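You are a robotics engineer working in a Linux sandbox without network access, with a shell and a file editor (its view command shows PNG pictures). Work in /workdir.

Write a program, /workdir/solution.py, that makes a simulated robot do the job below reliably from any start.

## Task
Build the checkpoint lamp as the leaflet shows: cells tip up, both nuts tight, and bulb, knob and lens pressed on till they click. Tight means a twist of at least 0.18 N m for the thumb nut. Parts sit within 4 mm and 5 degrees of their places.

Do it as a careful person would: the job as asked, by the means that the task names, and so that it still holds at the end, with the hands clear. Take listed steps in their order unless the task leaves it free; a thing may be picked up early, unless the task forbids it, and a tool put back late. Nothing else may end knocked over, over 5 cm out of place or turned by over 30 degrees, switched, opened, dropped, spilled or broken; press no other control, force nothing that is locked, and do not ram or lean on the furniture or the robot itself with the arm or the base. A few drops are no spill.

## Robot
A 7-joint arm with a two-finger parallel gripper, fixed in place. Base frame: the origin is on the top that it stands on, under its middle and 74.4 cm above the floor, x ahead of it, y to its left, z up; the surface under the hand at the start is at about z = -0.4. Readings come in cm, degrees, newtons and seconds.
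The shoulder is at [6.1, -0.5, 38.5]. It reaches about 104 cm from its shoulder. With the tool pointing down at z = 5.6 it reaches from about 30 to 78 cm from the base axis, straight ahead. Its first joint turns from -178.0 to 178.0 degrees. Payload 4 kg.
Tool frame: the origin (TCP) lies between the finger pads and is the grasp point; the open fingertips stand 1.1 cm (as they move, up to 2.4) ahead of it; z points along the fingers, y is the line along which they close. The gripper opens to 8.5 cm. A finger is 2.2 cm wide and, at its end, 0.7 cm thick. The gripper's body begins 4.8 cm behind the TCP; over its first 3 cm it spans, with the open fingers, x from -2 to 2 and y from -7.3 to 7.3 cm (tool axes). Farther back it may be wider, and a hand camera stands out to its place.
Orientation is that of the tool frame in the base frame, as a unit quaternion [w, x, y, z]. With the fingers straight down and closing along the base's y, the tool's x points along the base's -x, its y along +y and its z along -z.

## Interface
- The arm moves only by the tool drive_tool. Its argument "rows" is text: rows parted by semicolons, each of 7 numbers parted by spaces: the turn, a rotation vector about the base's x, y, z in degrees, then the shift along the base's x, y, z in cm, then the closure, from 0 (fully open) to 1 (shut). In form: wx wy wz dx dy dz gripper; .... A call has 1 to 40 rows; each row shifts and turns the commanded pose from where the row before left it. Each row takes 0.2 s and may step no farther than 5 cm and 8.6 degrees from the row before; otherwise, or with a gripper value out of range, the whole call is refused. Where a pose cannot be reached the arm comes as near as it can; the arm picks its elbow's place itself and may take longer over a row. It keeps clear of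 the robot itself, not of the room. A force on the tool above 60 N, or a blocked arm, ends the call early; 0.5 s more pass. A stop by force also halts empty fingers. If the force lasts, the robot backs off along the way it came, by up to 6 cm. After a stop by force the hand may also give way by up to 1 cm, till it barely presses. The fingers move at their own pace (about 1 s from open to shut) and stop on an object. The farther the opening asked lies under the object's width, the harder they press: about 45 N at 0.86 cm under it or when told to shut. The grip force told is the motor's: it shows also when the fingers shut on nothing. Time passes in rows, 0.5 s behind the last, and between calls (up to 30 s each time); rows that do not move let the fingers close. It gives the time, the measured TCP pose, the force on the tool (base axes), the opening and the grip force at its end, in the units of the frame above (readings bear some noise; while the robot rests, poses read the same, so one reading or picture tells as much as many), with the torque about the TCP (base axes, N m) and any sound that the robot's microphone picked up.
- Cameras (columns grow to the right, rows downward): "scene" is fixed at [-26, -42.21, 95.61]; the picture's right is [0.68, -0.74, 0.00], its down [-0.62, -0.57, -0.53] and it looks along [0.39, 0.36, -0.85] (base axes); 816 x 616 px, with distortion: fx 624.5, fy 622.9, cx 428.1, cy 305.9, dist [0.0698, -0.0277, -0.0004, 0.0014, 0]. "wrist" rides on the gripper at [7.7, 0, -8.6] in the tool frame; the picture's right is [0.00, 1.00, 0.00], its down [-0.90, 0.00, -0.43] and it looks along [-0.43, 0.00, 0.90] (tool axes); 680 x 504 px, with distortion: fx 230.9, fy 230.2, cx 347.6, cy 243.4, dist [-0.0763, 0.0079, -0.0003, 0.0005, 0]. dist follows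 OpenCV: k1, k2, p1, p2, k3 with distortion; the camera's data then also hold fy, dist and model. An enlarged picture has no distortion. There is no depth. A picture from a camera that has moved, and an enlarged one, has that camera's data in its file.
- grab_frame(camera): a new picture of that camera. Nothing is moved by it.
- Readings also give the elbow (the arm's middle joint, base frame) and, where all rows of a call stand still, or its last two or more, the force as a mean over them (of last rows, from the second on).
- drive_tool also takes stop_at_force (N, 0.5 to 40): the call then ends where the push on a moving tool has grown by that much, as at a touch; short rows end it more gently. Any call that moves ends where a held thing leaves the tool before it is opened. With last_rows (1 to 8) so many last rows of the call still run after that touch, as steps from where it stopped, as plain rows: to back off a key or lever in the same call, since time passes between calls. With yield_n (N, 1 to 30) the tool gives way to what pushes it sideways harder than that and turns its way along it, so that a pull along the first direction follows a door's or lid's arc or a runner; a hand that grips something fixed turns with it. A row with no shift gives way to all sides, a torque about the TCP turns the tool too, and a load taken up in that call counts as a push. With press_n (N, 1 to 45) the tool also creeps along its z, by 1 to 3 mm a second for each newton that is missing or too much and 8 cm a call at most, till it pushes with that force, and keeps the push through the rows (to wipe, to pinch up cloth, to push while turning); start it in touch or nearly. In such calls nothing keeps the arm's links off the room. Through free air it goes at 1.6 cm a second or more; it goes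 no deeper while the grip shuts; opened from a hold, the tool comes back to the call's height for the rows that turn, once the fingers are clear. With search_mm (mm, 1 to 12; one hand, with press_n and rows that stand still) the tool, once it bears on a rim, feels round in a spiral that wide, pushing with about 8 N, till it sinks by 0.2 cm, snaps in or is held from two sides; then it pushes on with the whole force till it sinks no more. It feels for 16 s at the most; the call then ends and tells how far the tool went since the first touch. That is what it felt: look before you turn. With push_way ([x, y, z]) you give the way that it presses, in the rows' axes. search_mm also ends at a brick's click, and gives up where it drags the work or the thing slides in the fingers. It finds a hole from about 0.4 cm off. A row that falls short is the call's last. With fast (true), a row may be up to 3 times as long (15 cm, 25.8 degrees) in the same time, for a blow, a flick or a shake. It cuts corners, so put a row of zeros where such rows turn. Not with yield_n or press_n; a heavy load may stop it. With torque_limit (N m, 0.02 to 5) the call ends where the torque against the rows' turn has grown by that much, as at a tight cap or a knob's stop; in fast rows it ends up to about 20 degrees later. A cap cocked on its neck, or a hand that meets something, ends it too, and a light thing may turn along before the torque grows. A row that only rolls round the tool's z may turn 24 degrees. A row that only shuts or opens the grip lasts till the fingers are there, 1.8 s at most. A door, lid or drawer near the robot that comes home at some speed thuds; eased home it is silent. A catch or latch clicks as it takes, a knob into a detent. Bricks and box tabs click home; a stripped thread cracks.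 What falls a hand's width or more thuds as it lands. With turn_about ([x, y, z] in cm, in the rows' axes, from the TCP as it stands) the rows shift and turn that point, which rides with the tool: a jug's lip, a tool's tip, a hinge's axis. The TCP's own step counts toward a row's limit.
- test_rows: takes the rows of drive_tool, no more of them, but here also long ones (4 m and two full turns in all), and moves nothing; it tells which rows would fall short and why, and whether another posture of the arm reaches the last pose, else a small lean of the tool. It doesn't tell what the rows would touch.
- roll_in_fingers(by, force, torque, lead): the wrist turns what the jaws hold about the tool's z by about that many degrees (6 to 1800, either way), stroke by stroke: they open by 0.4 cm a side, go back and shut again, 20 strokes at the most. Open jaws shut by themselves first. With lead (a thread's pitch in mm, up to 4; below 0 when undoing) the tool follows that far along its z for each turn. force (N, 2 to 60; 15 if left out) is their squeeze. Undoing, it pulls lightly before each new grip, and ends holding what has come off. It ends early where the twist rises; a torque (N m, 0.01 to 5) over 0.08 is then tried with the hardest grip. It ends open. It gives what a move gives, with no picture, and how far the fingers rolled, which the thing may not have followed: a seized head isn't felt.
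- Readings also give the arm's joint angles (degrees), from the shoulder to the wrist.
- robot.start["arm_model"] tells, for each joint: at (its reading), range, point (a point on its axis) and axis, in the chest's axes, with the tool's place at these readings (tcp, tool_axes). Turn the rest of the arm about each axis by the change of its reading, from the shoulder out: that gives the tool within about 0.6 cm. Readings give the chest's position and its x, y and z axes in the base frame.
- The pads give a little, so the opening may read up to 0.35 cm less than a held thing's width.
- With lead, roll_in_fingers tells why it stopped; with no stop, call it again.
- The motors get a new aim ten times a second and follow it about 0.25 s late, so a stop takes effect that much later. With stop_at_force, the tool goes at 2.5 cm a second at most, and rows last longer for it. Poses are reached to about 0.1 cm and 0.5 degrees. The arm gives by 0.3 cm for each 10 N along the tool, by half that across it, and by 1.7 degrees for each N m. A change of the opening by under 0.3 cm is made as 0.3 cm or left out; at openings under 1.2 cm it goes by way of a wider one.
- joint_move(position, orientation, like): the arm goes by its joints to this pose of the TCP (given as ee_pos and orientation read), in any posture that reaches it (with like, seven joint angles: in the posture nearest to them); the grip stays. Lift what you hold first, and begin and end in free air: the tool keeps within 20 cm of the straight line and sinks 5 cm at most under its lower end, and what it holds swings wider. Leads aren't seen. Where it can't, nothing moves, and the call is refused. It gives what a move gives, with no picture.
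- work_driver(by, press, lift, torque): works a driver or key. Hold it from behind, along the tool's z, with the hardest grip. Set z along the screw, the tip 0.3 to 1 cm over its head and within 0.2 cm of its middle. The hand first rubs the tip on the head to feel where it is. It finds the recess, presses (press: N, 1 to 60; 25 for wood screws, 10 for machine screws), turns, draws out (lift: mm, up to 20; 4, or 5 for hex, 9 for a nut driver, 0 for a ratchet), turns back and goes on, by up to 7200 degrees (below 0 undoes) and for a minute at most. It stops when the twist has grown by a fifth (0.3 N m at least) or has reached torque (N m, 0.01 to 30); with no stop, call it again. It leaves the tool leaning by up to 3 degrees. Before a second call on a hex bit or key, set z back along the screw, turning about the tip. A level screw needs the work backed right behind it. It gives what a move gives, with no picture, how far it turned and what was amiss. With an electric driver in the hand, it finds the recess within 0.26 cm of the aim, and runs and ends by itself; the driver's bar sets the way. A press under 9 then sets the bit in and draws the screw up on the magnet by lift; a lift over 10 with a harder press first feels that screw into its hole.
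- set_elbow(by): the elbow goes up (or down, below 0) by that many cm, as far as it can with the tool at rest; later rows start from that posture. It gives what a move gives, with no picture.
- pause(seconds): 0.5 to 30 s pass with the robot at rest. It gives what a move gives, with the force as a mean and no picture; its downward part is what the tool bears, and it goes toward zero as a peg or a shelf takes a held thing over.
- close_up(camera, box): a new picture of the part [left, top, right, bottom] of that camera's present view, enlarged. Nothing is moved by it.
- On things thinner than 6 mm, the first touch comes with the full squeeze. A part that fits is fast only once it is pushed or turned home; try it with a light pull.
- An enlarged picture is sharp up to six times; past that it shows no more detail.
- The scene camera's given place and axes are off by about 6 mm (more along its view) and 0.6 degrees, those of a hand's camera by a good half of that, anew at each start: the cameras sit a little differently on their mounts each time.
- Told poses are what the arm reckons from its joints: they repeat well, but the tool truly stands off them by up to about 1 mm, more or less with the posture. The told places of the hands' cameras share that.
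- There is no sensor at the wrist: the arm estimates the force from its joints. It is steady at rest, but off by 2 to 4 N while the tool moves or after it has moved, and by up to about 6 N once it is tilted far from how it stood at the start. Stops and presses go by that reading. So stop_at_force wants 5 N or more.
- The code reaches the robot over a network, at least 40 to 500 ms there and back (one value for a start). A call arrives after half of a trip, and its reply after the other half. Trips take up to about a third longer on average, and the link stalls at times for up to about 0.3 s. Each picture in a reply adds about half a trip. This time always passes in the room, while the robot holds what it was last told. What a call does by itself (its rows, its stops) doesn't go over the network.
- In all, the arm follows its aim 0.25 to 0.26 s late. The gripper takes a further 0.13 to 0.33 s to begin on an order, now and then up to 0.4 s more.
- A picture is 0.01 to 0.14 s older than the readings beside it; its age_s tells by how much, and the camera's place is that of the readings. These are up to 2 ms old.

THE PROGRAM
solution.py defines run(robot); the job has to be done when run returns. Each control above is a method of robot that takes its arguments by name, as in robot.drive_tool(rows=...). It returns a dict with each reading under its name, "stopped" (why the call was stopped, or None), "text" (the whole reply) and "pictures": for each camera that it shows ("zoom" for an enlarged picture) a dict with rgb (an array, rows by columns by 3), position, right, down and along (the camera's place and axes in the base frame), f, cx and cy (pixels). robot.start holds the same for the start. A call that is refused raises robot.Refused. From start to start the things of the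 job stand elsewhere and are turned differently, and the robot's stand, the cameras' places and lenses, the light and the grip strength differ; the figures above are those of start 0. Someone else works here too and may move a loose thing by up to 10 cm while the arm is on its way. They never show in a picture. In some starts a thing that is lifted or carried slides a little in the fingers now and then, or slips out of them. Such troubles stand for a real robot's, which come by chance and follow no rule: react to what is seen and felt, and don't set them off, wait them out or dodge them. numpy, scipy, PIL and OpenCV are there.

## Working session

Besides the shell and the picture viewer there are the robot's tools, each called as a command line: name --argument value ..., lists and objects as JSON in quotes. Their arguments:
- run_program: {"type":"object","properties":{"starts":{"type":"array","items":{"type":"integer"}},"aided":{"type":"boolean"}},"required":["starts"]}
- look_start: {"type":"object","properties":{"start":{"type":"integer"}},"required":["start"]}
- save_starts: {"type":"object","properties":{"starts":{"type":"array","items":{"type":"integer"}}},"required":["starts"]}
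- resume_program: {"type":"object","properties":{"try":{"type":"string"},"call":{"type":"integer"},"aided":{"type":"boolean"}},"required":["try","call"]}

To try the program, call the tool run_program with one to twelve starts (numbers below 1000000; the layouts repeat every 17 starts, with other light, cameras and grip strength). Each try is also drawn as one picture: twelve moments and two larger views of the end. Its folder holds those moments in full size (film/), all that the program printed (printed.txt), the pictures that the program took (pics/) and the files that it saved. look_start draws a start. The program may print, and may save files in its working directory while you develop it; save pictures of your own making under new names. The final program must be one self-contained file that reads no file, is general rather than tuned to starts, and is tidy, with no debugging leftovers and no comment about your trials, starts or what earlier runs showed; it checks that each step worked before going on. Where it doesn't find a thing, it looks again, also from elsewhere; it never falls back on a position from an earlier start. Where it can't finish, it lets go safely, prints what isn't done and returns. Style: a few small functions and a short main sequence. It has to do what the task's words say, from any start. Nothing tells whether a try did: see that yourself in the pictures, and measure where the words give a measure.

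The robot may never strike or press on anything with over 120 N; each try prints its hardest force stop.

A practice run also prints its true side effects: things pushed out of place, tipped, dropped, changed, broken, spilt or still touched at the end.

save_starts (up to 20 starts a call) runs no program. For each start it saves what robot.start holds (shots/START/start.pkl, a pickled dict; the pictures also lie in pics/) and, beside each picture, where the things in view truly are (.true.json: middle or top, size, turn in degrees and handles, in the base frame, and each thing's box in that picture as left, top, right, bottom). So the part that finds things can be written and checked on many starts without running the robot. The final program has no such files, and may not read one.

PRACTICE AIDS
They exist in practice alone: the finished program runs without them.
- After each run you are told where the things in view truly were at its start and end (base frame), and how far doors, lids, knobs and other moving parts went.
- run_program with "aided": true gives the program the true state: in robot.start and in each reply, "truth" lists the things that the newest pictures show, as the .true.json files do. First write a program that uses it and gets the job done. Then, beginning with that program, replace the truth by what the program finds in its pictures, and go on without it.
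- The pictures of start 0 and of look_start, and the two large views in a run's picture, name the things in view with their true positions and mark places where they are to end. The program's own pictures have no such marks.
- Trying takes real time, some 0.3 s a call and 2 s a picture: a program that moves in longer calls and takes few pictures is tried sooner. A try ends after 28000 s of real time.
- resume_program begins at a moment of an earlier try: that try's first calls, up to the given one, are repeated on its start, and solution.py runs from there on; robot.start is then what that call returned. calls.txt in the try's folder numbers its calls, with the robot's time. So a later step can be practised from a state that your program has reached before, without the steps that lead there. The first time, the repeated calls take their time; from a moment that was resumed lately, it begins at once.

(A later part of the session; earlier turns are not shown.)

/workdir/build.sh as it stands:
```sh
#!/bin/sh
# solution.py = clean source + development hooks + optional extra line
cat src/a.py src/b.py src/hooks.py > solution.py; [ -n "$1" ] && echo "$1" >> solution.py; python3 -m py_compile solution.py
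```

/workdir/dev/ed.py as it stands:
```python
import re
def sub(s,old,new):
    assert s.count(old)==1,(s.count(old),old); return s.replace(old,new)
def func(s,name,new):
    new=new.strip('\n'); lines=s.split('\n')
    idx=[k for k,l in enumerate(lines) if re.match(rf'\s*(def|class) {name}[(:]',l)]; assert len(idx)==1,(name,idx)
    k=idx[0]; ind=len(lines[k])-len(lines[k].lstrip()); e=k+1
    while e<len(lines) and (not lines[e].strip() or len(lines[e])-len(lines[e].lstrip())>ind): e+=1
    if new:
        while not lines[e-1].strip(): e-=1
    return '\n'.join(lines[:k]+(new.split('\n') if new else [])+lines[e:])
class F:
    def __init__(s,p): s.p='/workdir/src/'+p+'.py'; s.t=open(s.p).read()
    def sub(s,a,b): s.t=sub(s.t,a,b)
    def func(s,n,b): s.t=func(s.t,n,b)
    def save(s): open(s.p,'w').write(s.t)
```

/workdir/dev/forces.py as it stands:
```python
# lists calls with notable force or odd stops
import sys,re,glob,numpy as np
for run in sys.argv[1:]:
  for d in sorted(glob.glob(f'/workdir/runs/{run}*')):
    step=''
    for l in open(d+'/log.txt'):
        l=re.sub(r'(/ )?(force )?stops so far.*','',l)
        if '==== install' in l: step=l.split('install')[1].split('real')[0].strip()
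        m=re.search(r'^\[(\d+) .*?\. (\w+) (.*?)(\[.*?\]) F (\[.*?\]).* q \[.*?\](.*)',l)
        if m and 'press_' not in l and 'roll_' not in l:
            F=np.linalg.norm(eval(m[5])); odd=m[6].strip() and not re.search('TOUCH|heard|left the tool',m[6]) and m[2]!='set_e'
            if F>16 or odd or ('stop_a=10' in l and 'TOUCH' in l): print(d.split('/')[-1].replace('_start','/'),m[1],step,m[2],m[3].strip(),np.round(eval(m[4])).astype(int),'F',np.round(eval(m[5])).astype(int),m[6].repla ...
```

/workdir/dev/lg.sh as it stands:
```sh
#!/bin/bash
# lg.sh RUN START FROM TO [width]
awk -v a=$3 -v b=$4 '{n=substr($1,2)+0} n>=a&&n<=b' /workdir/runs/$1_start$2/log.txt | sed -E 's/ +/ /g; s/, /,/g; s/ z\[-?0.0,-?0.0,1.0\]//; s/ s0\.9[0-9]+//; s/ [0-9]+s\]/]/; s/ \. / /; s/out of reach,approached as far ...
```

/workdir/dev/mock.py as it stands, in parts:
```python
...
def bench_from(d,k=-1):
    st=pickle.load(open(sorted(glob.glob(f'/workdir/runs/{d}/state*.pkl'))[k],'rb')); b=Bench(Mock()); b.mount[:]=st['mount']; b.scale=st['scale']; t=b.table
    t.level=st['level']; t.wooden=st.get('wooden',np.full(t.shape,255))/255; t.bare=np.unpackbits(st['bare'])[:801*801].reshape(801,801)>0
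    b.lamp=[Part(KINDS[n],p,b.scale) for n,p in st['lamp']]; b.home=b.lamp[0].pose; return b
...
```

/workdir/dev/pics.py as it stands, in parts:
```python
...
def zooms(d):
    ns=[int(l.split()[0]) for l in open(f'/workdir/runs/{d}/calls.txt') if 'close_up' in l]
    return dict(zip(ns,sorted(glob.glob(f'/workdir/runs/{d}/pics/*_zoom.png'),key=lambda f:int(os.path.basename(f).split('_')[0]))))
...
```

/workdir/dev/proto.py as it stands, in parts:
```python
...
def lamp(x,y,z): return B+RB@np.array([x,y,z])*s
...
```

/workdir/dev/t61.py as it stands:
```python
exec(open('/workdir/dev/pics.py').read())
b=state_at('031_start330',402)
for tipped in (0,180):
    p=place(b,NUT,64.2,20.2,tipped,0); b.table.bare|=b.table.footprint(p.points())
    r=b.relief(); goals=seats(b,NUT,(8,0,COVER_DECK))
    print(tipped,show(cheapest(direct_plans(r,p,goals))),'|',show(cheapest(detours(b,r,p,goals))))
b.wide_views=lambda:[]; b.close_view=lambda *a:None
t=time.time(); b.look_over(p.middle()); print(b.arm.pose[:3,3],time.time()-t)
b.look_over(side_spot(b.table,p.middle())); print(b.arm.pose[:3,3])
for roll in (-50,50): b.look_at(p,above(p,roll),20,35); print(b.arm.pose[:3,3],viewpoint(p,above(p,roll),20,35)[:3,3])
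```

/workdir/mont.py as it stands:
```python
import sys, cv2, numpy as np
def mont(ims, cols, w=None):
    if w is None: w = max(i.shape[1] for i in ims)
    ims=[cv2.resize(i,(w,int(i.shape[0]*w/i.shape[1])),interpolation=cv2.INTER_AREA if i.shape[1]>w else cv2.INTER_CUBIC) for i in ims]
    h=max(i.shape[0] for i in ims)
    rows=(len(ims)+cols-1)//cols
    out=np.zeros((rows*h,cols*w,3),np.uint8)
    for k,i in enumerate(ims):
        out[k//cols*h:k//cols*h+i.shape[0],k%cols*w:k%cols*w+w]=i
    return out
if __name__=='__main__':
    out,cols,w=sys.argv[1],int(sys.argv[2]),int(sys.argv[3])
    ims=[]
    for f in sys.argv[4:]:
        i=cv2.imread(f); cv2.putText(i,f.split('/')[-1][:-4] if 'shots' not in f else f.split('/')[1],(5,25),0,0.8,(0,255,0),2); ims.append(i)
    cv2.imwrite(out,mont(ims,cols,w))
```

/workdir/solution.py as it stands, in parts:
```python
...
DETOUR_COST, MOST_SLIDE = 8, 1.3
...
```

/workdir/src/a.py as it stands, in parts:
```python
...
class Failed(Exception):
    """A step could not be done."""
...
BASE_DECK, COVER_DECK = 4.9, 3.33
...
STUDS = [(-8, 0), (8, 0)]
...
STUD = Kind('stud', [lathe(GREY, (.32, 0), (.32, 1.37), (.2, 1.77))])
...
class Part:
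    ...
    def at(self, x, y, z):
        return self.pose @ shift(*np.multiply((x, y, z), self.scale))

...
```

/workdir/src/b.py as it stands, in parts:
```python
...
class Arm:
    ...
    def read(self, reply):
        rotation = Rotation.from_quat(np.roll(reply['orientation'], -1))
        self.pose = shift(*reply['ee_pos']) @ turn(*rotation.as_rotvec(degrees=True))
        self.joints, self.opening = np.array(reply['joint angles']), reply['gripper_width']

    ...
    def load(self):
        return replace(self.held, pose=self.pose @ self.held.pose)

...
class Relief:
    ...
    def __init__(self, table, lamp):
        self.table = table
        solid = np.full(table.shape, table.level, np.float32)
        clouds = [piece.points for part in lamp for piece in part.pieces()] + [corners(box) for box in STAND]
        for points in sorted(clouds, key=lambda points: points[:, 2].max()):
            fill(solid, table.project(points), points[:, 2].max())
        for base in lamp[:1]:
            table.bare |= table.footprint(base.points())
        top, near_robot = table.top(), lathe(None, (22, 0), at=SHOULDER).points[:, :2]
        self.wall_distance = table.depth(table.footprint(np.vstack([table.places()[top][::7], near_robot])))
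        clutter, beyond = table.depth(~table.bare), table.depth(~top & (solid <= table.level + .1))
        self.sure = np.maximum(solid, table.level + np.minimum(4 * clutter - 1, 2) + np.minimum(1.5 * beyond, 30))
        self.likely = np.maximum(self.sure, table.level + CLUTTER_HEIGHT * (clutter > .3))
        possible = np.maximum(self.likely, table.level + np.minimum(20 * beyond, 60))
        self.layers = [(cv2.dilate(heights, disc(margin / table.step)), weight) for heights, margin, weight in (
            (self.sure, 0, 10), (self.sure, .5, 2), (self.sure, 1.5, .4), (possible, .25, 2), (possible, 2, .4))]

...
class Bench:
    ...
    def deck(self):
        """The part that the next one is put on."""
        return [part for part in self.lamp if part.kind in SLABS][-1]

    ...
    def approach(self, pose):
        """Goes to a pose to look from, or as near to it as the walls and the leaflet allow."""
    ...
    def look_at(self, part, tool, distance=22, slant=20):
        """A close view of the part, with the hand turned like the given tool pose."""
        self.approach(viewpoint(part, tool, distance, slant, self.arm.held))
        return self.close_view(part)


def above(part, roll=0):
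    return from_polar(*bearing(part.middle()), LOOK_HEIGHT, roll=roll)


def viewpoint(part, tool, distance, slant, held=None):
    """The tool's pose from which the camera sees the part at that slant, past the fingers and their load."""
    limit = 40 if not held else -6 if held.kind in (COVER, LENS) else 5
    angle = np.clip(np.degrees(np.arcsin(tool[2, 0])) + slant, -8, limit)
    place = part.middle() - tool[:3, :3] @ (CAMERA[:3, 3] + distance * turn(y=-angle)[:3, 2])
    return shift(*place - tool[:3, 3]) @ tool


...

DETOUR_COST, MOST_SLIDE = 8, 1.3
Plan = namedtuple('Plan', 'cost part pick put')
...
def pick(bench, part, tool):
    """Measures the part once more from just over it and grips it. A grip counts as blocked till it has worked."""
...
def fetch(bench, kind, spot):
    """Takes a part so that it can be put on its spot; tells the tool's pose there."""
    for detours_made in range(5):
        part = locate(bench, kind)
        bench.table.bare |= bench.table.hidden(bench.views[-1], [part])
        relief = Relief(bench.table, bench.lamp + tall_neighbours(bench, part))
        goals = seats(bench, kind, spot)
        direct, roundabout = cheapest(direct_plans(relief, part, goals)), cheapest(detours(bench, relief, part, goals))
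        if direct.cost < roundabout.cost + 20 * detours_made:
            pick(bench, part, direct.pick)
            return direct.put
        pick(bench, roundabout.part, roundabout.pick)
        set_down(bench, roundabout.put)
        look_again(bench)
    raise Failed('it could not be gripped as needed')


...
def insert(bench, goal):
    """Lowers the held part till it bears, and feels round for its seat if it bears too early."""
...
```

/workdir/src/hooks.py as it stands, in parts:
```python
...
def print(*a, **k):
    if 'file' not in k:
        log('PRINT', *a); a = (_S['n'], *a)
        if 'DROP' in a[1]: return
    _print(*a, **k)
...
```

```bash
cd /workdir && dev/lg.sh 031 324 436 494 170 | grep -v joint | sed -E 's/ q \[[^]]*\]//; s/ Tz [-0-9.]+//'
```

```text
[436] drive 2 stop_a=6 [35.71,0.64,12.27] F [0.3,-0.8,0.0] w 5.21 
[437] drive 10 stop_a=6 [35.67,0.82,10.32] F [-0.7,-1.6,0.1] w 5.21 
[437] insert -> 
[438] drive 1 [35.68,0.81,10.34] F [0.5,-0.8,1.0] w 6.01 
[439] drive 2 [35.62,0.81,14.11] F [0.2,-0.7,-0.2] w 6.01 
[441] fit <cover [35.69 0.72 4.33] yaw76.3 sc0.72> d [-0. 0. -0. -0. 0. 0.] 
[441] sight_lamp -> 
[443] fit <reflector ring [35.68 0.78 7.43] yaw-73.7 sc0.90> d [ 0. 0. 0. -0.01 0.06 0. ] 
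[443] measure reflector ring score 0.68
[443] sits -> True
[443] ==== install bulb real 2038 cpu 144
[443] find_loose bulb -> <bulb [ 32.37 -29.33 0.8 ] z[-0.984,0.177,0.0] yaw169.8 sc0.49>
[449] find_loose bulb -> <bulb [ 32.37 -29.34 0.8 ] z[-0.985,0.17,0.0] yaw170.2 sc0.50>
[449] locate bulb -> <bulb [ 32.37 -29.34 0.8 ] z[-0.985,0.17,0.0] yaw170.2 sc0.50>
[449] LOCATED bulb tipped 90 score 0.50 true plug-in bulb tilt 90 off [ 0.02 -0.16 -0.1 ]
[449] find_loose lens -> <lens [ 14.95 -27.47 -0.23] yaw0.0 sc0.58>
[449] cheapest -> <plan 17.5 [-52.0,36.0,3.0,17.0,-18.0,42.0] [-2.0,30.0,13.0,57.0,30.0,-62.0]>
[449] cheapest -> <plan 16.8 [-52.0,37.0,2.0,-0.0,0.0,42.0] [-35.0,46.0,2.0,0.0,0.0,-25.0]>
[450] drive 1 [24.77,-22.64,30.02] F [0.5,-1.3,-0.6] w 2.79 
[452] drive 10 stop_a=10 [28.78,-28.73,5.3] F [0.3,-0.6,0.1] w 2.79 
[453] fit <bulb [ 32.39 -29.41 0.8 ] z[-0.985,0.175,0.0] yaw169.9 sc0.72> d [-0. 0. -0.26 0.01 -0.07 0. ] 
[453] measure bulb score 0.39
[453] fit <bulb [ 32.39 -29.41 0.8 ] z[-0.985,0.175,0.0] yaw169.9 sc0.79> d [ 0. -0. -0.26 0.01 -0.07 -0. ] 
[454] drive 4 stop_a=6 [28.82,-28.79,4.67] F [1.1,0.3,-0.1] w 2.79 
[455] drive 10 stop_a=6 [28.88,-28.83,4.06] F [-0.4,-1.6,3.2] w 2.79 STOP 6: TOUCH
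[456] drive 7 stop_a=6 [28.87,-28.83,4.06] F [0.6,-1.3,0.0] w 2.79 STOP 3: TOUCH
[457] drive 4 stop_a=6 [28.69,-29.09,4.61] F [-0.1,-0.3,-0.3] w 2.79 
[458] drive 10 stop_a=6 [28.72,-29.12,4.11] F [-0.6,-0.3,-0.3] w 2.79 STOP 5: TOUCH
[459] drive 7 stop_a=6 [28.73,-29.1,4.11] F [0.8,-0.7,3.8] w 2.79 STOP 3: TOUCH
[460] drive 5 stop_a=6 [28.9,-28.4,4.56] F [-0.1,-0.9,-0.4] w 2.79 
[461] drive 10 stop_a=6 [28.91,-28.41,3.5] F [-0.6,-0.7,0.2] w 2.79 STOP 8: TOUCH
[462] drive 4 stop_a=6 [28.91,-28.41,3.49] F [-0.1,-1.0,-0.3] w 2.79 STOP 3: TOUCH
[463] drive 7 stop_a=6 [28.38,-28.7,4.63] F [-0.2,-0.4,-0.3] w 2.79 
[464] drive 10 stop_a=6 [28.3,-28.73,3.52] F [0.6,-0.4,0.6] w 2.79 STOP 8: TOUCH
[465] drive 4 stop_a=6 [28.3,-28.74,3.51] F [-0.4,0.4,1.4] w 2.79 STOP 3: TOUCH
[466] drive 8 stop_a=6 [29.31,-28.71,4.57] F [0.8,-1.3,-0.1] w 2.79 
[467] drive 10 stop_a=6 [29.36,-28.8,3.53] F [0.2,-1.5,0.2] w 2.79 STOP 9: TOUCH
[468] drive 4 stop_a=6 [29.38,-28.84,3.53] F [0.8,-1.4,0.4] w 2.79 STOP 3: TOUCH
[468] pick FAILED the hand met something beside it
[468] PRINT bulb: the hand met something beside it
[469] drive 1 [29.37,-28.83,3.53] F [0.6,-1.2,-0.1] w 3.6 
[470] drive 4 [29.34,-28.77,15.03] F [0.6,-1.9,-0.4] w 3.6 
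[476] fit <cover [35.7 0.72 4.33] yaw76.3 sc0.73> d [-0. 0. -0.01 0.01 -0. 0. ] 
[476] sight_lamp -> 
[476] recover -> 
[476] ==== install bulb real 2145 cpu 160
[476] find_loose bulb -> <bulb [ 32.4 -29.35 0.8 ] z[-0.985,0.172,0.0] yaw170.1 sc0.59>
[482] find_loose bulb -> <bulb [ 32.38 -29.35 0.8 ] z[-0.985,0.175,0.0] yaw169.9 sc0.57>
[482] locate bulb -> <bulb [ 32.38 -29.35 0.8 ] z[-0.985,0.175,0.0] yaw169.9 sc0.57>
[482] LOCATED bulb tipped 90 score 0.57 true plug-in bulb tilt 90 off [ 0.02 -0.16 -0.1 ]
[482] find_loose lens -> <lens [ 14.97 -27.46 -0.23] yaw0.0 sc0.60>
[482] cheapest -> <plan 23.5 [-52.0,36.0,3.0,17.0,-19.0,42.0] [-2.0,30.0,13.0,57.0,30.0,-62.0]>
[482] cheapest -> <plan 20.2 ENDS [-50.0,37.0,2.0,-4.0,-3.0,130.0] [-36.0,47.0,2.0,-5.0,2.0,66.0]>
[483] drive 1 [24.82,-22.67,30.01] F [0.1,-1.0,0.3] w 5.8 
[487] drive 10 stop_a=10 [29.92,-28.83,5.01] F [0.2,-2.6,0.1] w 5.8 
[488] fit <bulb [ 32.35 -29.29 0.8 ] z[-0.985,0.173,0.0] yaw170.1 sc0.65> d [ 0. -0. 0.16 -0.03 0.06 0. ] 
[488] measure bulb score 0.34
[488] fit <bulb [ 32.34 -29.34 0.73] z[-0.985,0.172,0.0] yaw170.1 sc0.73> d [-0. -0. 0.21 -0.03 0.01 -0.08] 
[489] drive 5 stop_a=6 [29.88,-28.88,4.13] F [0.9,-1.0,-0.9] w 5.8 
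[490] drive 9 stop_a=6 [29.9,-28.88,2.36] F [-0.5,-0.2,0.5] w 5.8 
[491] drive 2 stop_a=6 [29.79,-28.77,2.05] F [0.5,-0.7,-0.8] w 5.8 
[492] drive 1 [29.85,-28.77,2.07] F [-0.1,-1.0,0.4] w 4.99 
[492] pick -> 
[493] drive 5 [29.88,-28.78,15.01] F [0.9,-0.5,0.2] w 4.99 
```

```bash
cd /workdir && cat > dev/t60.py <<'EOF'
exec(open('/workdir/dev/pics.py').read())
z=zooms(sys.argv[1]); print(*[z[int(n)] for n in sys.argv[2:]])
EOF
python3 mont.py m.png 3 480 $(python3 dev/t60.py 031_start324 449) runs/031_start324/fit0453_bulb.jpg runs/031_start324/fit0488_bulb.jpg;  dev/lg.sh 031 315 386 400 200 | grep -v joint
```

```text
[387] TRUE lamp cover off [-0.01 0.07 -0. ] tool [-0.07 -0.02 0.01] tilt 0 yaw 85.0 2,1.0] yaw84.6 sc0.55>
[387] fit <cover [33.36 4.81 12.46] z[0.002,0.002,1.0] yaw84.5 sc0.83> d [-0. -0. -0.09 0.05 -0.01 -0.08] 
[387] cover_in_hand -> <cover [0.4 0.02 5.9 ] z[-0.089,-0.003,-0.996] yaw-149.8 sc0.55>
[387] aim -> [33.42 4.7 10.18][5.0,1.1,-75.2]
[389] drive 4 stop_a=6 [33.45,4.74,16.37] F [1.3,0.0,-1.9] Tz 0.27 w 2.89 q [4,25,0,135,-13,22,-58] 
[390] drive 3 stop_a=6 [33.42,4.69,15.72] F [1.2,-0.1,-1.7] Tz 0.13 w 2.89 q [4,26,0,135,-13,21,-58] 
[391] drive 2 stop_a=6 [33.42,4.68,15.37] F [0.8,0.4,-1.2] Tz 0.23 w 2.89 q [2,27,-1,135,-13,20,-57] 
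[392] drive 30 stop_a=6 [33.46,4.68,10.27] F [2.0,0.5,-1.7] Tz 0.17 w 2.89 q [1,37,-4,137,-15,8,-55] STOP 28: TOUCH
[393] drive 5 stop_a=6 [33.44,4.63,10.29] F [1.5,0.7,-2.3] Tz 0.25 w 2.89 q [1,37,-4,137,-15,8,-55] STOP 3: TOUCH
[393] insert -> 
[394] drive 1 [33.43,4.63,10.3] F [1.6,0.7,-0.2] Tz 0.18 w 3.68 q [1,37,-4,137,-15,8,-55] 
[395] drive 2 [33.42,4.68,14.66] F [0.3,0.3,-1.7] Tz 0.04 w 3.68 q [4,28,-1,136,-14,18,-56] 
[399] fit <cover [33.43 4.84 4.27] yaw83.9 sc0.78> d [-0. -0. -0.54 0.06 0.03 0. ] 
[399] sight_lamp -> 
```

View /workdir/m.png

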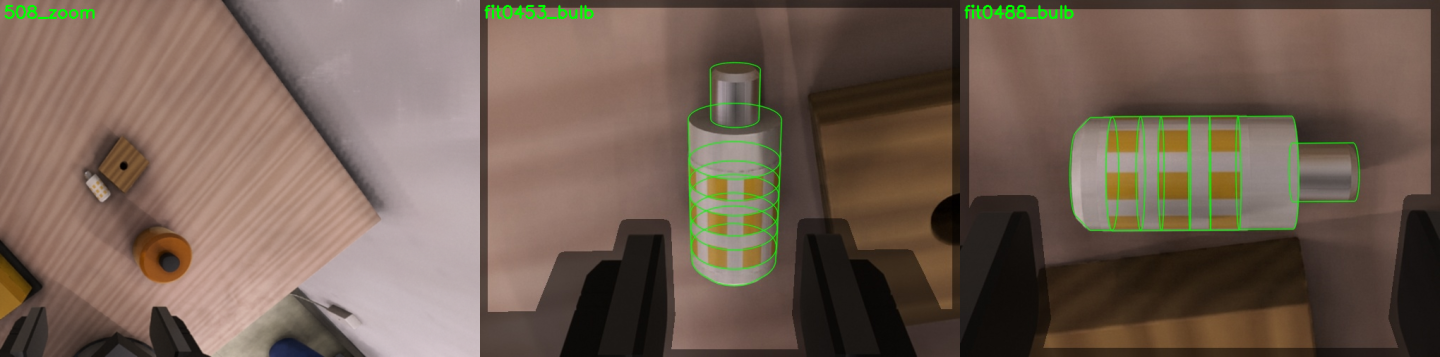

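```bash
cd /workdir && cat > /tmp/e4.py <<'EOF'
import sys; sys.path.insert(0,'/workdir/dev')
from ed import *
b=F('b')
b.sub("""        self.likely = np.maximum(self.sure,""","""        self.sure[self.wall_distance == 0] = 60
        self.likely = np.maximum(self.sure,""")
b.sub("DETOUR_COST, MOST_SLIDE = 8, 1.3","DETOUR_COST, UNSAFE_COST, MOST_SLIDE = 8, 75, 1.3")
b.sub("""        if direct.cost < roundabout.cost + 20 * detours_made:
            pick(bench, part, direct.pick)
            return direct.put
""","""        if direct.cost < min(roundabout.cost + 20 * detours_made, UNSAFE_COST):
            pick(bench, part, direct.pick)
            return direct.put
        if roundabout.cost > UNSAFE_COST:
            raise Failed('the hand cannot get at it')
""")
b.save()
EOF
python3 /tmp/e4.py && python3 dev/t61.py && cat > dev/t63.py <<'EOF'
# where approach() goes for lamp looks, per layout
exec(open('/workdir/dev/pics.py').read())
seen=set()
for d in sorted(glob.glob('/workdir/runs/0[23]*'),reverse=True):
    d=d.split('/')[-1]; n=int(d.split('start')[1]); lay=n%17 if n else -1
    if lay in seen or len(glob.glob(f'/workdir/runs/{d}/state*'))<11: continue
    seen.add(lay); b=bench_from(d); b.close_view=lambda *a:None; out=[]
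    def T(p): b.arm.pose=p
    b.travel=T
    for part,roll,dist,sl in [(b.deck(),0,26,8),(b.deck(),80,26,8)]+[(Part(STUD,b.deck().at(*s,COVER_DECK),b.scale),0,18,5) for s in STUDS]+[(b.lamp[-1],r,26,20) for r in (0,80)]:
        want=viewpoint(part,above(part,roll),dist,sl); b.look_at(part,above(part,roll),dist,sl); out.append(np.int32((b.arm.pose-want)[:3,3].round()).tolist())
    print(lay,out)
EOF
python3 dev/t63.py
```

```text
0 91.9 [ 19.  62.   2.  -0.   0. -19.] [10. 27. 10. -0.  0. -1.] | 47.6 [ 19.  61.   2. -13. -15. 141.] [44. 37.  2. -0. 20.  1.]
180 none | 75.9 [ 20.  61.   2. -54.  -9. -80.] [ 44.  49.   2.   8.  34. -14.]
[48.64 28.58 30.  ] 0.3778531551361084
[45.64 28.8  30.  ]
[56.48 36.24  7.86] [67.48 18.24  7.86]
[57.56 31.77  7.86] [65.56 23.77  7.86]
16 [[0, 0, 0], [0, 0, 0], [1, 0, 0], [2, 1, 0], [0, 0, 0], [0, 0, 0]]
14 [[0, 0, 0], [0, 0, 0], [0, 0, 0], [1, -1, 0], [0, 0, 0], [0, 0, 0]]
13 [[0, 0, 0], [0, 0, 0], [2, 0, 0], [0, 0, 0], [0, 0, 0], [0, 0, 0]]
8 [[0, 0, 0], [0, 0, 0], [0, 0, 0], [2, 0, 0], [0, 0, 0], [0, 0, 0]]
7 [[0, 0, 0], [0, 0, 0], [0, 0, 0], [2, 0, 0], [-1, 0, 0], [0, 0, 0]]
1 [[0, 0, 0], [0, 0, 0], [0, 0, 0], [0, 0, 0], [-4, -2, 0], [0, 0, 0]]
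0 [[0, 0, 0], [0, 0, 0], [1, -1, 0], [2, 0, 0], [-4, 0, 0], [0, 0, 0]]
9 [[0, 0, 0], [0, 0, 0], [2, 0, 0], [0, 0, 0], [0, 0, 0], [0, 0, 0]]
15 [[0, 0, 0], [0, 0, 0], [0, 0, 0], [0, 0, 1], [0, 0, 0], [0, 0, 0]]
10 [[0, 0, 0], [0, 0, 0], [0, 0, 0], [0, 0, 0], [0, 0, 0], [0, 0, 0]]
4 [[0, 0, 0], [0, 0, 0], [1, 0, 0], [0, 0, 0], [0, 0, 0], [0, 0, 0]]
3 [[0, 0, 0], [0, 0, 0], [0, 0, 0], [0, 0, 1], [-4, 0, 0], [-1, 0, 0]]
12 [[0, 0, 0], [0, 0, 0], [0, 0, 0], [0, 0, 0], [0, 0, 0], [0, 0, 0]]
5 [[0, 0, 0], [0, 0, 0], [0, 0, 0], [0, 0, 0], [-6, 0, 0], [-1, 0, 0]]
2 [[0, 0, 0], [0, 0, 0], [1, 0, 0], [0, 0, 1], [0, 0, 0], [0, 0, 0]]
6 [[0, 0, 0], [0, 0, 0], [0, 0, 0], [0, 0, 0], [-1, 0, 0], [0, 0, 0]]
-1 [[0, 0, 0], [0, 0, 0], [2, -2, 0], [3, 0, 0], [-4, 0, 0], [0, 0, 0]]
11 [[0, 0, 0], [0, 0, 0], [1, 0, 0], [0, 0, 0], [-4, -4, 0], [0, 0, 0]]
```

```bash
cd /workdir && cat > /tmp/e5.py <<'EOF'
import sys; sys.path.insert(0,'/workdir/dev')
from ed import *
b=F('b')
b.sub("""        self.sure[self.wall_distance == 0] = 60
""","")
b.sub("""np.minimum(20 * beyond, 60))
""","""np.minimum(20 * beyond, 60))
        self.sure[self.wall_distance == 0] = 60
""")
b.save()
EOF
python3 /tmp/e5.py && ./build.sh
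```

```text
(no output)
```

run_program --starts '[314,325,326,327,328,329,333,334,335,338]' --aided true

```text
start 314: the program ran to its end; ended at 1713 s after 684 calls; force stops 0; side effects: none; picture: runs/032_start314/film.png
truly, at the start (base frame, cm): lamp base middle [28.6, -10.1, 4.5], turned -89.0 degrees; lamp cell middle [16.1, -17.4, 2.6], turned 0.0 degrees; lamp cell middle [44.0, -14.3, 2.6], turned 14.0 degrees; lamp cell middle [19.0, -33.6, 2.6], turned 177.0 degrees; lamp cell middle [17.8, -41.6, 2.6], turned 66.0 degrees; lamp cover middle [39.3, 18.5, 2.5], turned -93.0 degrees; reflector ring middle [18.0, 21.2, 0.6], turned -58.0 degrees; thumb nut middle [40.4, -1.8, 0.5], turned 94.0 degrees; thumb nut middle [20.0, 29.1, 0.5], turned -35.0 degrees; plug-in bulb middle [23.5, -50.6, 0.8], turned 96.0 degrees; amber lens middle [30.2, -33.5, 4.5], turned 20.0 degrees; switch knob middle [19.8, 6.6, 0.6], turned 22.0 degrees; bulb block middle [29.2, -46.6, 2.6], turned -91.0 degrees
truly, at the end (base frame, cm): lamp base middle [30.0, -13.0, 4.5], turned -107.0 degrees; lamp cover middle [30.0, -13.0, 7.3], turned 73.0 degrees; thumb nut middle [32.1, -5.8, 8.5], turned 46.0 degrees; thumb nut middle [27.8, -20.2, 8.5], turned -97.0 degrees; amber lens middle [30.0, -13.0, 12.5], turned 43.0 degrees; switch knob middle [35.4, -9.2, 8.5], turned 65.0 degrees; leaflet middle [57.3, -10.5, 12.5], turned -91.0 degrees
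117 cell: it slipped out of the fingers
316 thumb nut: it slipped out of the fingers
684 The lamp is built.

start 325: the program ran to its end; ended at 1360 s after 533 calls; force stops 0; side effects: none; picture: runs/032_start325/film.png
truly, at the start (base frame, cm): lamp base middle [39.2, 0.2, 4.0], turned -32.0 degrees; lamp cell middle [56.2, 3.4, 2.1], turned 15.0 degrees; lamp cell middle [62.1, -17.8, 2.1], turned -68.0 degrees; lamp cell middle [51.3, 8.8, 2.1], turned -135.0 degrees; lamp cell middle [60.9, -1.1, 2.1], turned 14.0 degrees; lamp cover middle [25.0, 34.1, 2.0], turned -21.0 degrees; reflector ring middle [7.6, 28.7, 0.2], turned -136.0 degrees; thumb nut middle [42.1, 17.5, 0.1], turned -166.0 degrees; thumb nut middle [16.0, 3.8, 0.1], turned 87.0 degrees; plug-in bulb middle [54.0, -17.5, 0.4], turned -94.0 degrees; amber lens middle [53.1, -40.4, 4.0], turned -45.0 degrees; switch knob middle [37.2, 23.5, 0.1], turned 77.0 degrees; leaflet middle [64.9, 17.9, 12.1], turned -44.0 degrees
truly, at the end (base frame, cm): lamp base middle [39.2, 0.2, 4.0], turned -32.0 degrees; lamp cover middle [39.2, 0.2, 6.7], turned -32.0 degrees; thumb nut middle [32.9, 4.1, 7.9], turned 92.0 degrees; thumb nut middle [45.5, -3.8, 7.9], turned -126.0 degrees; amber lens middle [39.2, 0.2, 11.8], turned -8.0 degrees; switch knob middle [41.4, -6.0, 8.0], turned -165.0 degrees
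533 The lamp is built.

start 326: the program ran to its end; ended at 1502 s after 553 calls; force stops 0; side effects: none; picture: runs/032_start326/film.png
truly, at the start (base frame, cm): lamp base middle [35.7, 35.0, 4.4], turned 94.0 degrees; lamp cell middle [21.6, 0.3, 2.5], turned -160.0 degrees; lamp cell middle [22.6, 9.0, 2.5], turned -100.0 degrees; lamp cell middle [39.3, 11.8, 2.5], turned 90.0 degrees; lamp cell middle [21.3, 17.1, 2.5], turned -147.0 degrees; lamp cover middle [41.7, 72.5, 2.4], turned 114.0 degrees; reflector ring middle [16.6, 65.0, 0.5], turned 166.0 degrees; thumb nut middle [14.4, 42.8, 0.4], turned -53.0 degrees; thumb nut middle [36.5, 51.4, 0.4], turned 12.0 degrees; plug-in bulb middle [28.3, 18.1, 0.7], turned 20.0 degrees; amber lens middle [49.7, 0.8, 4.4], turned 75.0 degrees; switch knob middle [19.5, 40.4, 0.4], turned -49.0 degrees; stub aerial middle [19.8, 88.1, 3.9], turned -87.0 degrees
truly, at the end (base frame, cm): lamp base middle [35.7, 35.0, 4.4], turned 94.0 degrees; lamp cover middle [35.7, 35.0, 7.2], turned 94.0 degrees; thumb nut middle [35.2, 42.7, 8.5], turned 50.0 degrees; thumb nut middle [36.2, 27.3, 8.5], turned -164.0 degrees; amber lens middle [35.7, 35.0, 12.5], turned 129.0 degrees; switch knob middle [39.4, 40.6, 8.5], turned 15.0 degrees; bulb block middle [30.5, 0.5, 2.5], turned -87.0 degrees
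165 cell: it is no longer where it was seen
551 The lamp is built.

start 327: the program ran to its end; ended at 1408 s after 563 calls; force stops 0; side effects: none; picture: runs/032_start327/film.png
truly, at the start (base frame, cm): lamp base middle [28.4, -16.5, 4.3], turned -104.0 degrees; lamp cell middle [0.5, -35.8, 2.3], turned 174.0 degrees; lamp cell middle [29.8, -34.1, 2.3], turned 46.0 degrees; lamp cell middle [13.0, -47.4, 2.3], turned 160.0 degrees; lamp cell middle [21.4, -38.3, 2.3], turned -130.0 degrees; lamp cover middle [41.9, 6.1, 2.2], turned -105.0 degrees; reflector ring middle [39.1, 24.0, 0.2], turned -110.0 degrees; thumb nut middle [28.4, 21.8, 0.1], turned 87.0 degrees; thumb nut middle [25.7, 12.0, 0.1], turned -83.0 degrees; plug-in bulb middle [13.7, -40.5, 0.4], turned -16.0 degrees; amber lens middle [32.0, -59.3, 4.3], turned 93.0 degrees; switch knob middle [51.2, 7.9, 0.1], turned 127.0 degrees; bulb block middle [18.2, -52.8, 0.4], turned -105.0 degrees; leaflet middle [52.6, -23.8, 13.3], turned -105.0 degrees
truly, at the end (base frame, cm): lamp base middle [29.6, -16.3, 4.3], turned -105.0 degrees; lamp cover middle [29.6, -16.3, 7.1], turned -105.0 degrees; thumb nut middle [31.7, -8.6, 8.4], turned 7.0 degrees; thumb nut middle [27.5, -23.9, 8.4], turned 166.0 degrees; amber lens middle [29.6, -16.3, 12.6], turned 128.0 degrees; switch knob middle [24.1, -20.4, 8.5], turned 102.0 degrees; leaflet middle [52.6, -23.8, 13.3], turned -105.0 degrees
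203 cover: it is no longer where it was seen
563 The lamp is built.

start 328: the program ran to its end; ended at 1337 s after 561 calls; force stops 0; side effects: none; picture: runs/032_start328/film.png
truly, at the start (base frame, cm): lamp base middle [35.2, 4.3, 4.1], turned -87.0 degrees; lamp cell middle [30.0, -14.8, 2.1], turned 12.0 degrees; lamp cell middle [34.9, -26.8, 2.1], turned -178.0 degrees; lamp cell middle [28.2, -45.9, 2.1], turned -71.0 degrees; lamp cell middle [23.0, -28.7, 2.1], turned -167.0 degrees; lamp cover middle [37.2, 34.2, 2.0], turned 8.0 degrees; reflector ring middle [11.3, 37.8, 0.0], turned -124.0 degrees; thumb nut middle [16.4, 4.2, -0.1], turned -8.0 degrees; thumb nut middle [35.8, 21.7, -0.1], turned 78.0 degrees; plug-in bulb middle [35.5, -15.5, 0.2], turned 76.0 degrees; amber lens middle [44.2, -27.6, 4.1], turned -13.0 degrees; switch knob middle [22.5, 1.1, 0.0], turned 75.0 degrees; leaflet middle [57.5, 4.3, 13.5], turned -82.0 degrees; bulb block middle [34.0, -35.4, 0.2], turned -82.0 degrees
truly, at the end (base frame, cm): lamp base middle [35.1, 4.3, 4.1], turned -87.0 degrees; lamp cover middle [35.2, 4.2, 6.9], turned 93.0 degrees; thumb nut middle [34.7, 12.1, 8.2], turned -104.0 degrees; thumb nut middle [35.6, -3.5, 8.2], turned 168.0 degrees; amber lens middle [35.2, 4.2, 12.3], turned 40.0 degrees; switch knob middle [39.1, 9.8, 8.2], turned 98.0 degrees; leaflet middle [57.5, 4.3, 13.5], turned -82.0 degrees
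55 cell: it is no longer where it was seen
560 The lamp is built.

start 329: the program ran to its end; ended at 1314 s after 555 calls; force stops 0; side effects: none; picture: runs/032_start329/film.png
truly, at the start (base frame, cm): lamp base middle [35.2, 31.2, 3.9], turned 107.0 degrees; lamp cell middle [52.3, 7.4, 2.0], turned 112.0 degrees; lamp cell middle [15.7, 20.4, 2.0], turned 84.0 degrees; lamp cell middle [13.5, 27.1, 2.0], turned 14.0 degrees; lamp cell middle [21.0, 7.4, 2.0], turned 84.0 degrees; lamp cover middle [43.7, 71.0, 1.9], turned 138.0 degrees; reflector ring middle [14.1, 70.1, 0.0], turned -51.0 degrees; thumb nut middle [17.4, 44.2, -0.1], turned -69.0 degrees; thumb nut middle [21.9, 57.5, -0.1], turned -130.0 degrees; plug-in bulb middle [45.3, -12.2, 0.2], turned 80.0 degrees; amber lens middle [42.1, 4.6, 3.9], turned 163.0 degrees; switch knob middle [24.5, 51.0, 0.0], turned 31.0 degrees; leaflet middle [57.6, 35.6, 13.3], turned -90.0 degrees; bulb block middle [31.0, -2.0, 0.2], turned -87.0 degrees
truly, at the end (base frame, cm): lamp base middle [35.1, 31.1, 3.9], turned 107.0 degrees; lamp cover middle [35.0, 31.0, 6.6], turned 107.0 degrees; thumb nut middle [32.9, 38.4, 7.8], turned -99.0 degrees; thumb nut middle [37.3, 23.9, 7.8], turned -169.0 degrees; amber lens middle [35.0, 31.0, 11.8], turned -161.0 degrees; switch knob middle [37.3, 37.2, 7.9], turned 18.0 degrees; bulb block middle [31.0, -2.0, 0.2], turned -87.0 degrees
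54 cell: it is no longer where it was seen
550 The lamp is built.

start 333: the program ran to its end; ended at 1364 s after 573 calls; force stops 0; side effects: none; picture: runs/032_start333/film.png
truly, at the start (base frame, cm): lamp base middle [29.7, 27.3, 4.8], turned -28.0 degrees; lamp cell middle [26.4, 11.2, 2.8], turned -127.0 degrees; lamp cell middle [22.9, 3.3, 2.8], turned 107.0 degrees; lamp cell middle [31.1, 0.8, 2.8], turned -58.0 degrees; lamp cell middle [47.5, -11.8, 2.8], turned -81.0 degrees; lamp cover middle [37.1, 53.8, 2.7], turned -89.0 degrees; reflector ring middle [16.6, 52.3, 0.8], turned 30.0 degrees; thumb nut middle [48.6, 59.3, 0.7], turned 76.0 degrees; thumb nut middle [26.9, 44.9, 0.7], turned -78.0 degrees; plug-in bulb middle [42.9, -2.1, 1.0], turned 64.0 degrees; amber lens middle [39.4, 7.9, 4.8], turned -176.0 degrees; switch knob middle [24.9, 53.9, 0.7], turned -151.0 degrees; leaflet middle [58.4, 28.7, 12.9], turned -88.0 degrees
truly, at the end (base frame, cm): lamp base middle [29.7, 27.3, 4.8], turned -28.0 degrees; lamp cover middle [29.8, 27.3, 7.6], turned -28.0 degrees; thumb nut middle [22.9, 30.9, 8.8], turned 178.0 degrees; thumb nut middle [36.6, 23.6, 8.8], turned 14.0 degrees; amber lens middle [29.8, 27.3, 12.9], turned -115.0 degrees; switch knob middle [32.5, 21.1, 8.9], turned -140.0 degrees; bulb block middle [30.7, -9.4, 1.0], turned -89.0 degrees
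89 cell: it is no longer where it was seen
573 The lamp is built.

start 334: the program ran to its end; ended at 1462 s after 588 calls; force stops 0; side effects: none; picture: runs/032_start334/film.png
truly, at the start (base frame, cm): lamp base middle [34.3, 10.2, 4.7], turned 82.0 degrees; lamp cell middle [37.6, -39.0, 2.7], turned 37.0 degrees; lamp cell middle [52.3, -29.8, 2.7], turned -61.0 degrees; lamp cell middle [27.4, -20.3, 2.7], turned -114.0 degrees; lamp cover middle [29.6, 49.0, 2.6], turned 93.0 degrees; reflector ring middle [4.0, 47.0, 0.7], turned 155.0 degrees; thumb nut middle [24.9, 29.9, 0.6], turned -119.0 degrees; thumb nut middle [38.5, 28.8, 0.6], turned -177.0 degrees; plug-in bulb middle [26.9, -13.1, 0.9], turned 132.0 degrees; amber lens middle [40.4, -9.0, 4.7], turned 95.0 degrees; switch knob middle [16.3, 31.6, 0.6], turned 173.0 degrees; leaflet middle [56.7, 17.5, 13.7], turned -76.0 degrees
truly, at the end (base frame, cm): lamp base middle [34.6, 10.1, 4.7], turned 80.0 degrees; lamp cover middle [34.7, 10.1, 7.5], turned 80.0 degrees; thumb nut middle [33.3, 2.5, 8.7], turned 72.0 degrees; thumb nut middle [36.0, 17.7, 8.7], turned -83.0 degrees; amber lens middle [34.7, 10.1, 12.8], turned 124.0 degrees; switch knob middle [39.7, 14.7, 8.8], turned -27.0 degrees; leaflet middle [56.7, 17.5, 13.7], turned -76.0 degrees
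586 The lamp is built.

start 335: the program ran to its end; ended at 1418 s after 592 calls; force stops 0; side effects: none; picture: runs/032_start335/film.png
truly, at the start (base frame, cm): lamp base middle [32.4, -14.7, 4.7], turned -96.0 degrees; lamp cell middle [18.9, -37.2, 2.8], turned -162.0 degrees; lamp cell middle [36.6, -48.5, 2.8], turned -148.0 degrees; lamp cell middle [15.1, -26.6, 2.8], turned 157.0 degrees; lamp cell middle [17.5, -20.6, 2.8], turned -11.0 degrees; lamp cover middle [43.0, 20.1, 2.7], turned -22.0 degrees; reflector ring middle [15.9, 25.5, 0.7], turned -36.0 degrees; thumb nut middle [17.3, -13.9, 0.6], turned 91.0 degrees; thumb nut middle [35.1, 6.5, 0.6], turned 164.0 degrees; plug-in bulb middle [2.4, -27.0, 0.9], turned 123.0 degrees; amber lens middle [27.9, -40.7, 4.7], turned -13.0 degrees; switch knob middle [24.7, 21.0, 0.7], turned 0.0 degrees; leaflet middle [53.1, -19.8, 14.2], turned -103.0 degrees
truly, at the end (base frame, cm): lamp base middle [32.3, -14.7, 4.7], turned -96.0 degrees; lamp cover middle [32.2, -14.8, 7.5], turned -96.0 degrees; thumb nut middle [31.4, -22.4, 8.8], turned -76.0 degrees; thumb nut middle [33.1, -7.0, 8.8], turned 17.0 degrees; amber lens middle [32.2, -14.8, 12.9], turned 12.0 degrees; switch knob middle [27.5, -19.7, 8.8], turned -34.0 degrees; leaflet middle [53.1, -19.8, 14.2], turned -103.0 degrees
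126 cell: it is no longer where it was seen
592 The lamp is built.

start 338: the program ran to its end; ended at 1420 s after 542 calls; force stops 0; side effects: none; picture: runs/032_start338/film.png
truly, at the start (base frame, cm): lamp base middle [40.0, 27.7, 4.4], turned 10.0 degrees; lamp cell middle [63.8, 52.4, 2.5], turned 140.0 degrees; lamp cell middle [74.2, 40.4, 2.5], turned 70.0 degrees; lamp cell middle [63.7, 42.1, 2.5], turned 124.0 degrees; lamp cell middle [50.3, 42.4, 2.5], turned -52.0 degrees; lamp cover middle [12.2, 36.1, 2.4], turned 5.0 degrees; reflector ring middle [16.2, 21.9, 0.5], turned 165.0 degrees; thumb nut middle [37.4, 10.3, 0.4], turned 165.0 degrees; thumb nut middle [-4.1, 29.7, 0.4], turned 117.0 degrees; plug-in bulb middle [58.1, 29.5, 0.7], turned 59.0 degrees; amber lens middle [62.7, 18.5, 4.4], turned -24.0 degrees; switch knob middle [43.3, 43.2, 0.5], turned 59.0 degrees; leaflet middle [36.8, 56.9, 12.1], turned 11.0 degrees
truly, at the end (base frame, cm): lamp base middle [39.9, 27.8, 4.4], turned 9.0 degrees; lamp cover middle [39.9, 28.0, 7.1], turned 9.0 degrees; thumb nut middle [32.5, 26.6, 8.3], turned -172.0 degrees; thumb nut middle [47.3, 29.0, 8.3], turned -12.0 degrees; amber lens middle [39.9, 28.0, 12.2], turned -5.0 degrees; switch knob middle [45.7, 24.8, 8.4], turned 108.0 degrees
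539 The lamp is built.
```

```bash
cd /workdir && mkdir -p old/v11 && cp src/*.py old/v11/; grep -h "end real" runs/032_*/log.txt | tr '\n' ' '; echo; python3 dev/forces.py 032 | head -30; ls data pics | head -50
```

```text
[684 1713s] end real 1860 cpu 224 MB 433 [533 1360s] end real 1536 cpu 111 MB 410 [551 1502s] end real 1636 cpu 112 MB 415 [563 1408s] end real 1502 cpu 134 MB 426 [560 1337s] end real 1492 cpu 118 MB 402 [550 1314s] end real 1548 cpu 120 MB 430 [573 1364s] end real 1565 cpu 120 MB 402 [586 1462s] end real 1666 cpu 119 MB 421 [592 1418s] end real 1640 cpu 123 MB 431 [539 1420s] end real 1550 cpu 111 MB 418 
data:
cal1
cal11
geo0
p11
p11b
p11c
sv0
sv1
sv10
sv11
sv12
sv13
sv14
sv15
sv16
sv17
sv2
sv20
sv25
sv3
sv30
sv34
sv4
sv40
sv43
sv5
sv6
sv7
sv8
sv9

pics:
2:Leaflet order: base, 4 cells (tip = silver/white end up), cover, 2 thumb nuts, reflector ring (over socket), bulb (pin into socket), knob (on pin of cover), lens.
4:Bulb always lies on its side. Distractors: leaflet prints, radio kit (blue packs, black antennas, orange knobs), bulb block. Walls behind leaflet and at right end.
```

View /workdir/runs/032_start328/film.png

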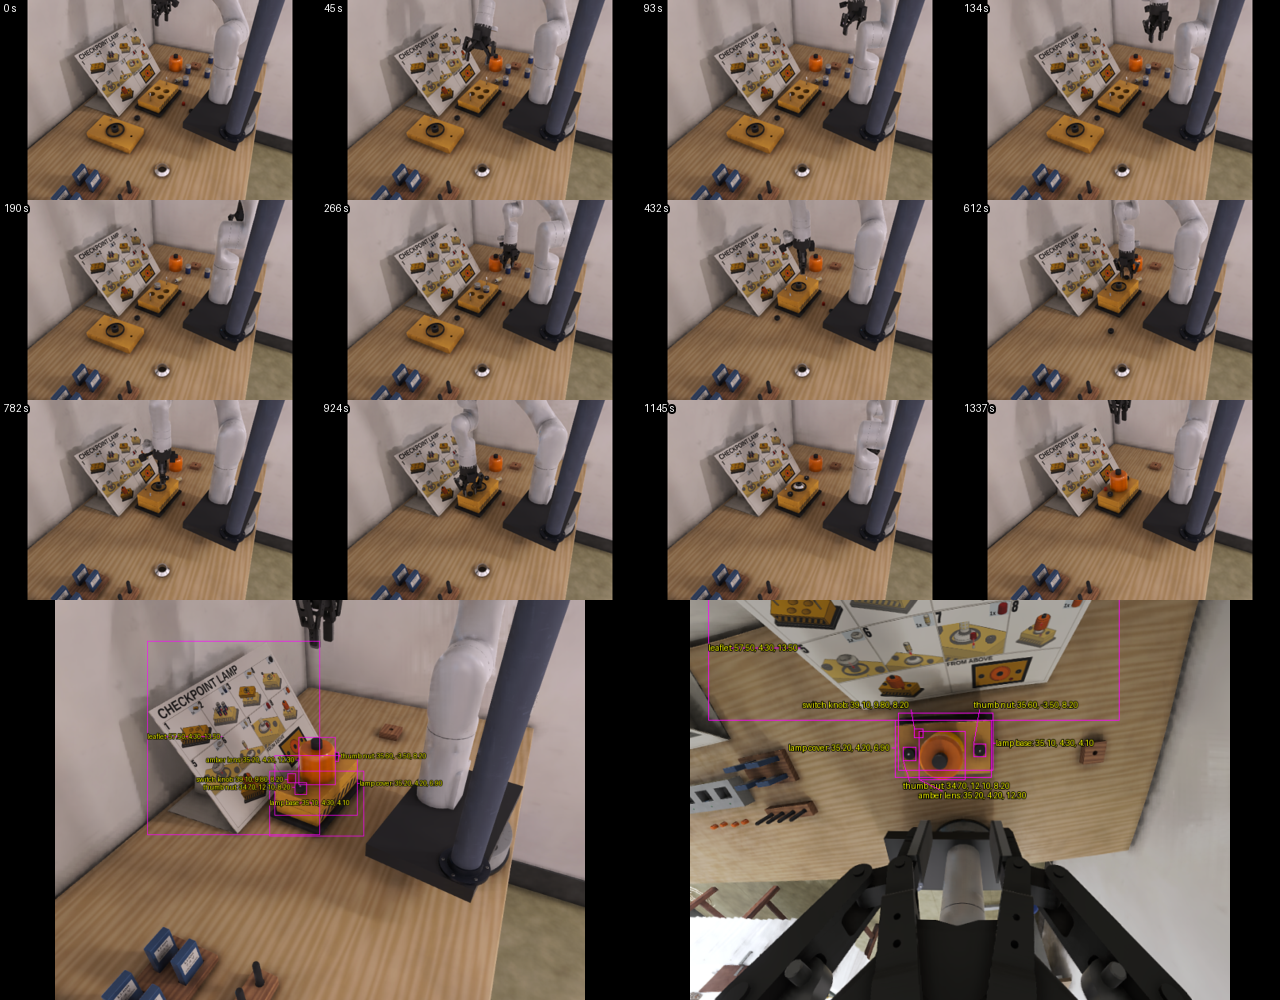

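```bash
cd /workdir && ls runs/032_start328/pics | head -8; python3 - <<'EOF'
import json,glob
for f in sorted(glob.glob('/workdir/shots/*/pics/*scene.true.json'))[:1]:
    t=json.load(open(f)); t=t if isinstance(t,list) else t.get('things',t)
    for x in t:
        if any(k in x['name'] for k in ('base','cover','knob')): print(x)
EOF
python3 mont.py m.png 2 680 $(python3 - <<'EOF'
exec(open('/workdir/dev/pics.py').read())
for d in ('032_start328','032_start334'):
    z=zooms(d); ns=sorted(z); print(z[ns[2]],z[ns[6]])
EOF
)
```

```text
000_scene.json
000_scene.png
000_wrist.json
000_wrist.png
005_zoom.json
005_zoom.png
006_zoom.json
006_zoom.png
{'name': 'lamp base', 'centre': [27.7, -8.7, 4.3], 'size': [22.6, 14.1, 9.4], 'yaw': -108.0, 'tilt': 0, 'foot_top_z': [-0.4, 9.0], 'box': [424, 236, 554, 362]}
{'name': 'lamp cover', 'centre': [39.9, 19.9, 2.3], 'size': [19.7, 11.3, 5.4], 'yaw': -133.0, 'tilt': 0, 'foot_top_z': [-0.4, 5.1], 'box': [393, 139, 450, 224]}
{'name': 'switch knob', 'centre': [41.6, 2.4, 0.4], 'size': [1.6, 1.6, 1.6], 'yaw': -164.0, 'tilt': 0, 'foot_top_z': [-0.4, 1.2], 'box': [484, 218, 492, 229]}
```

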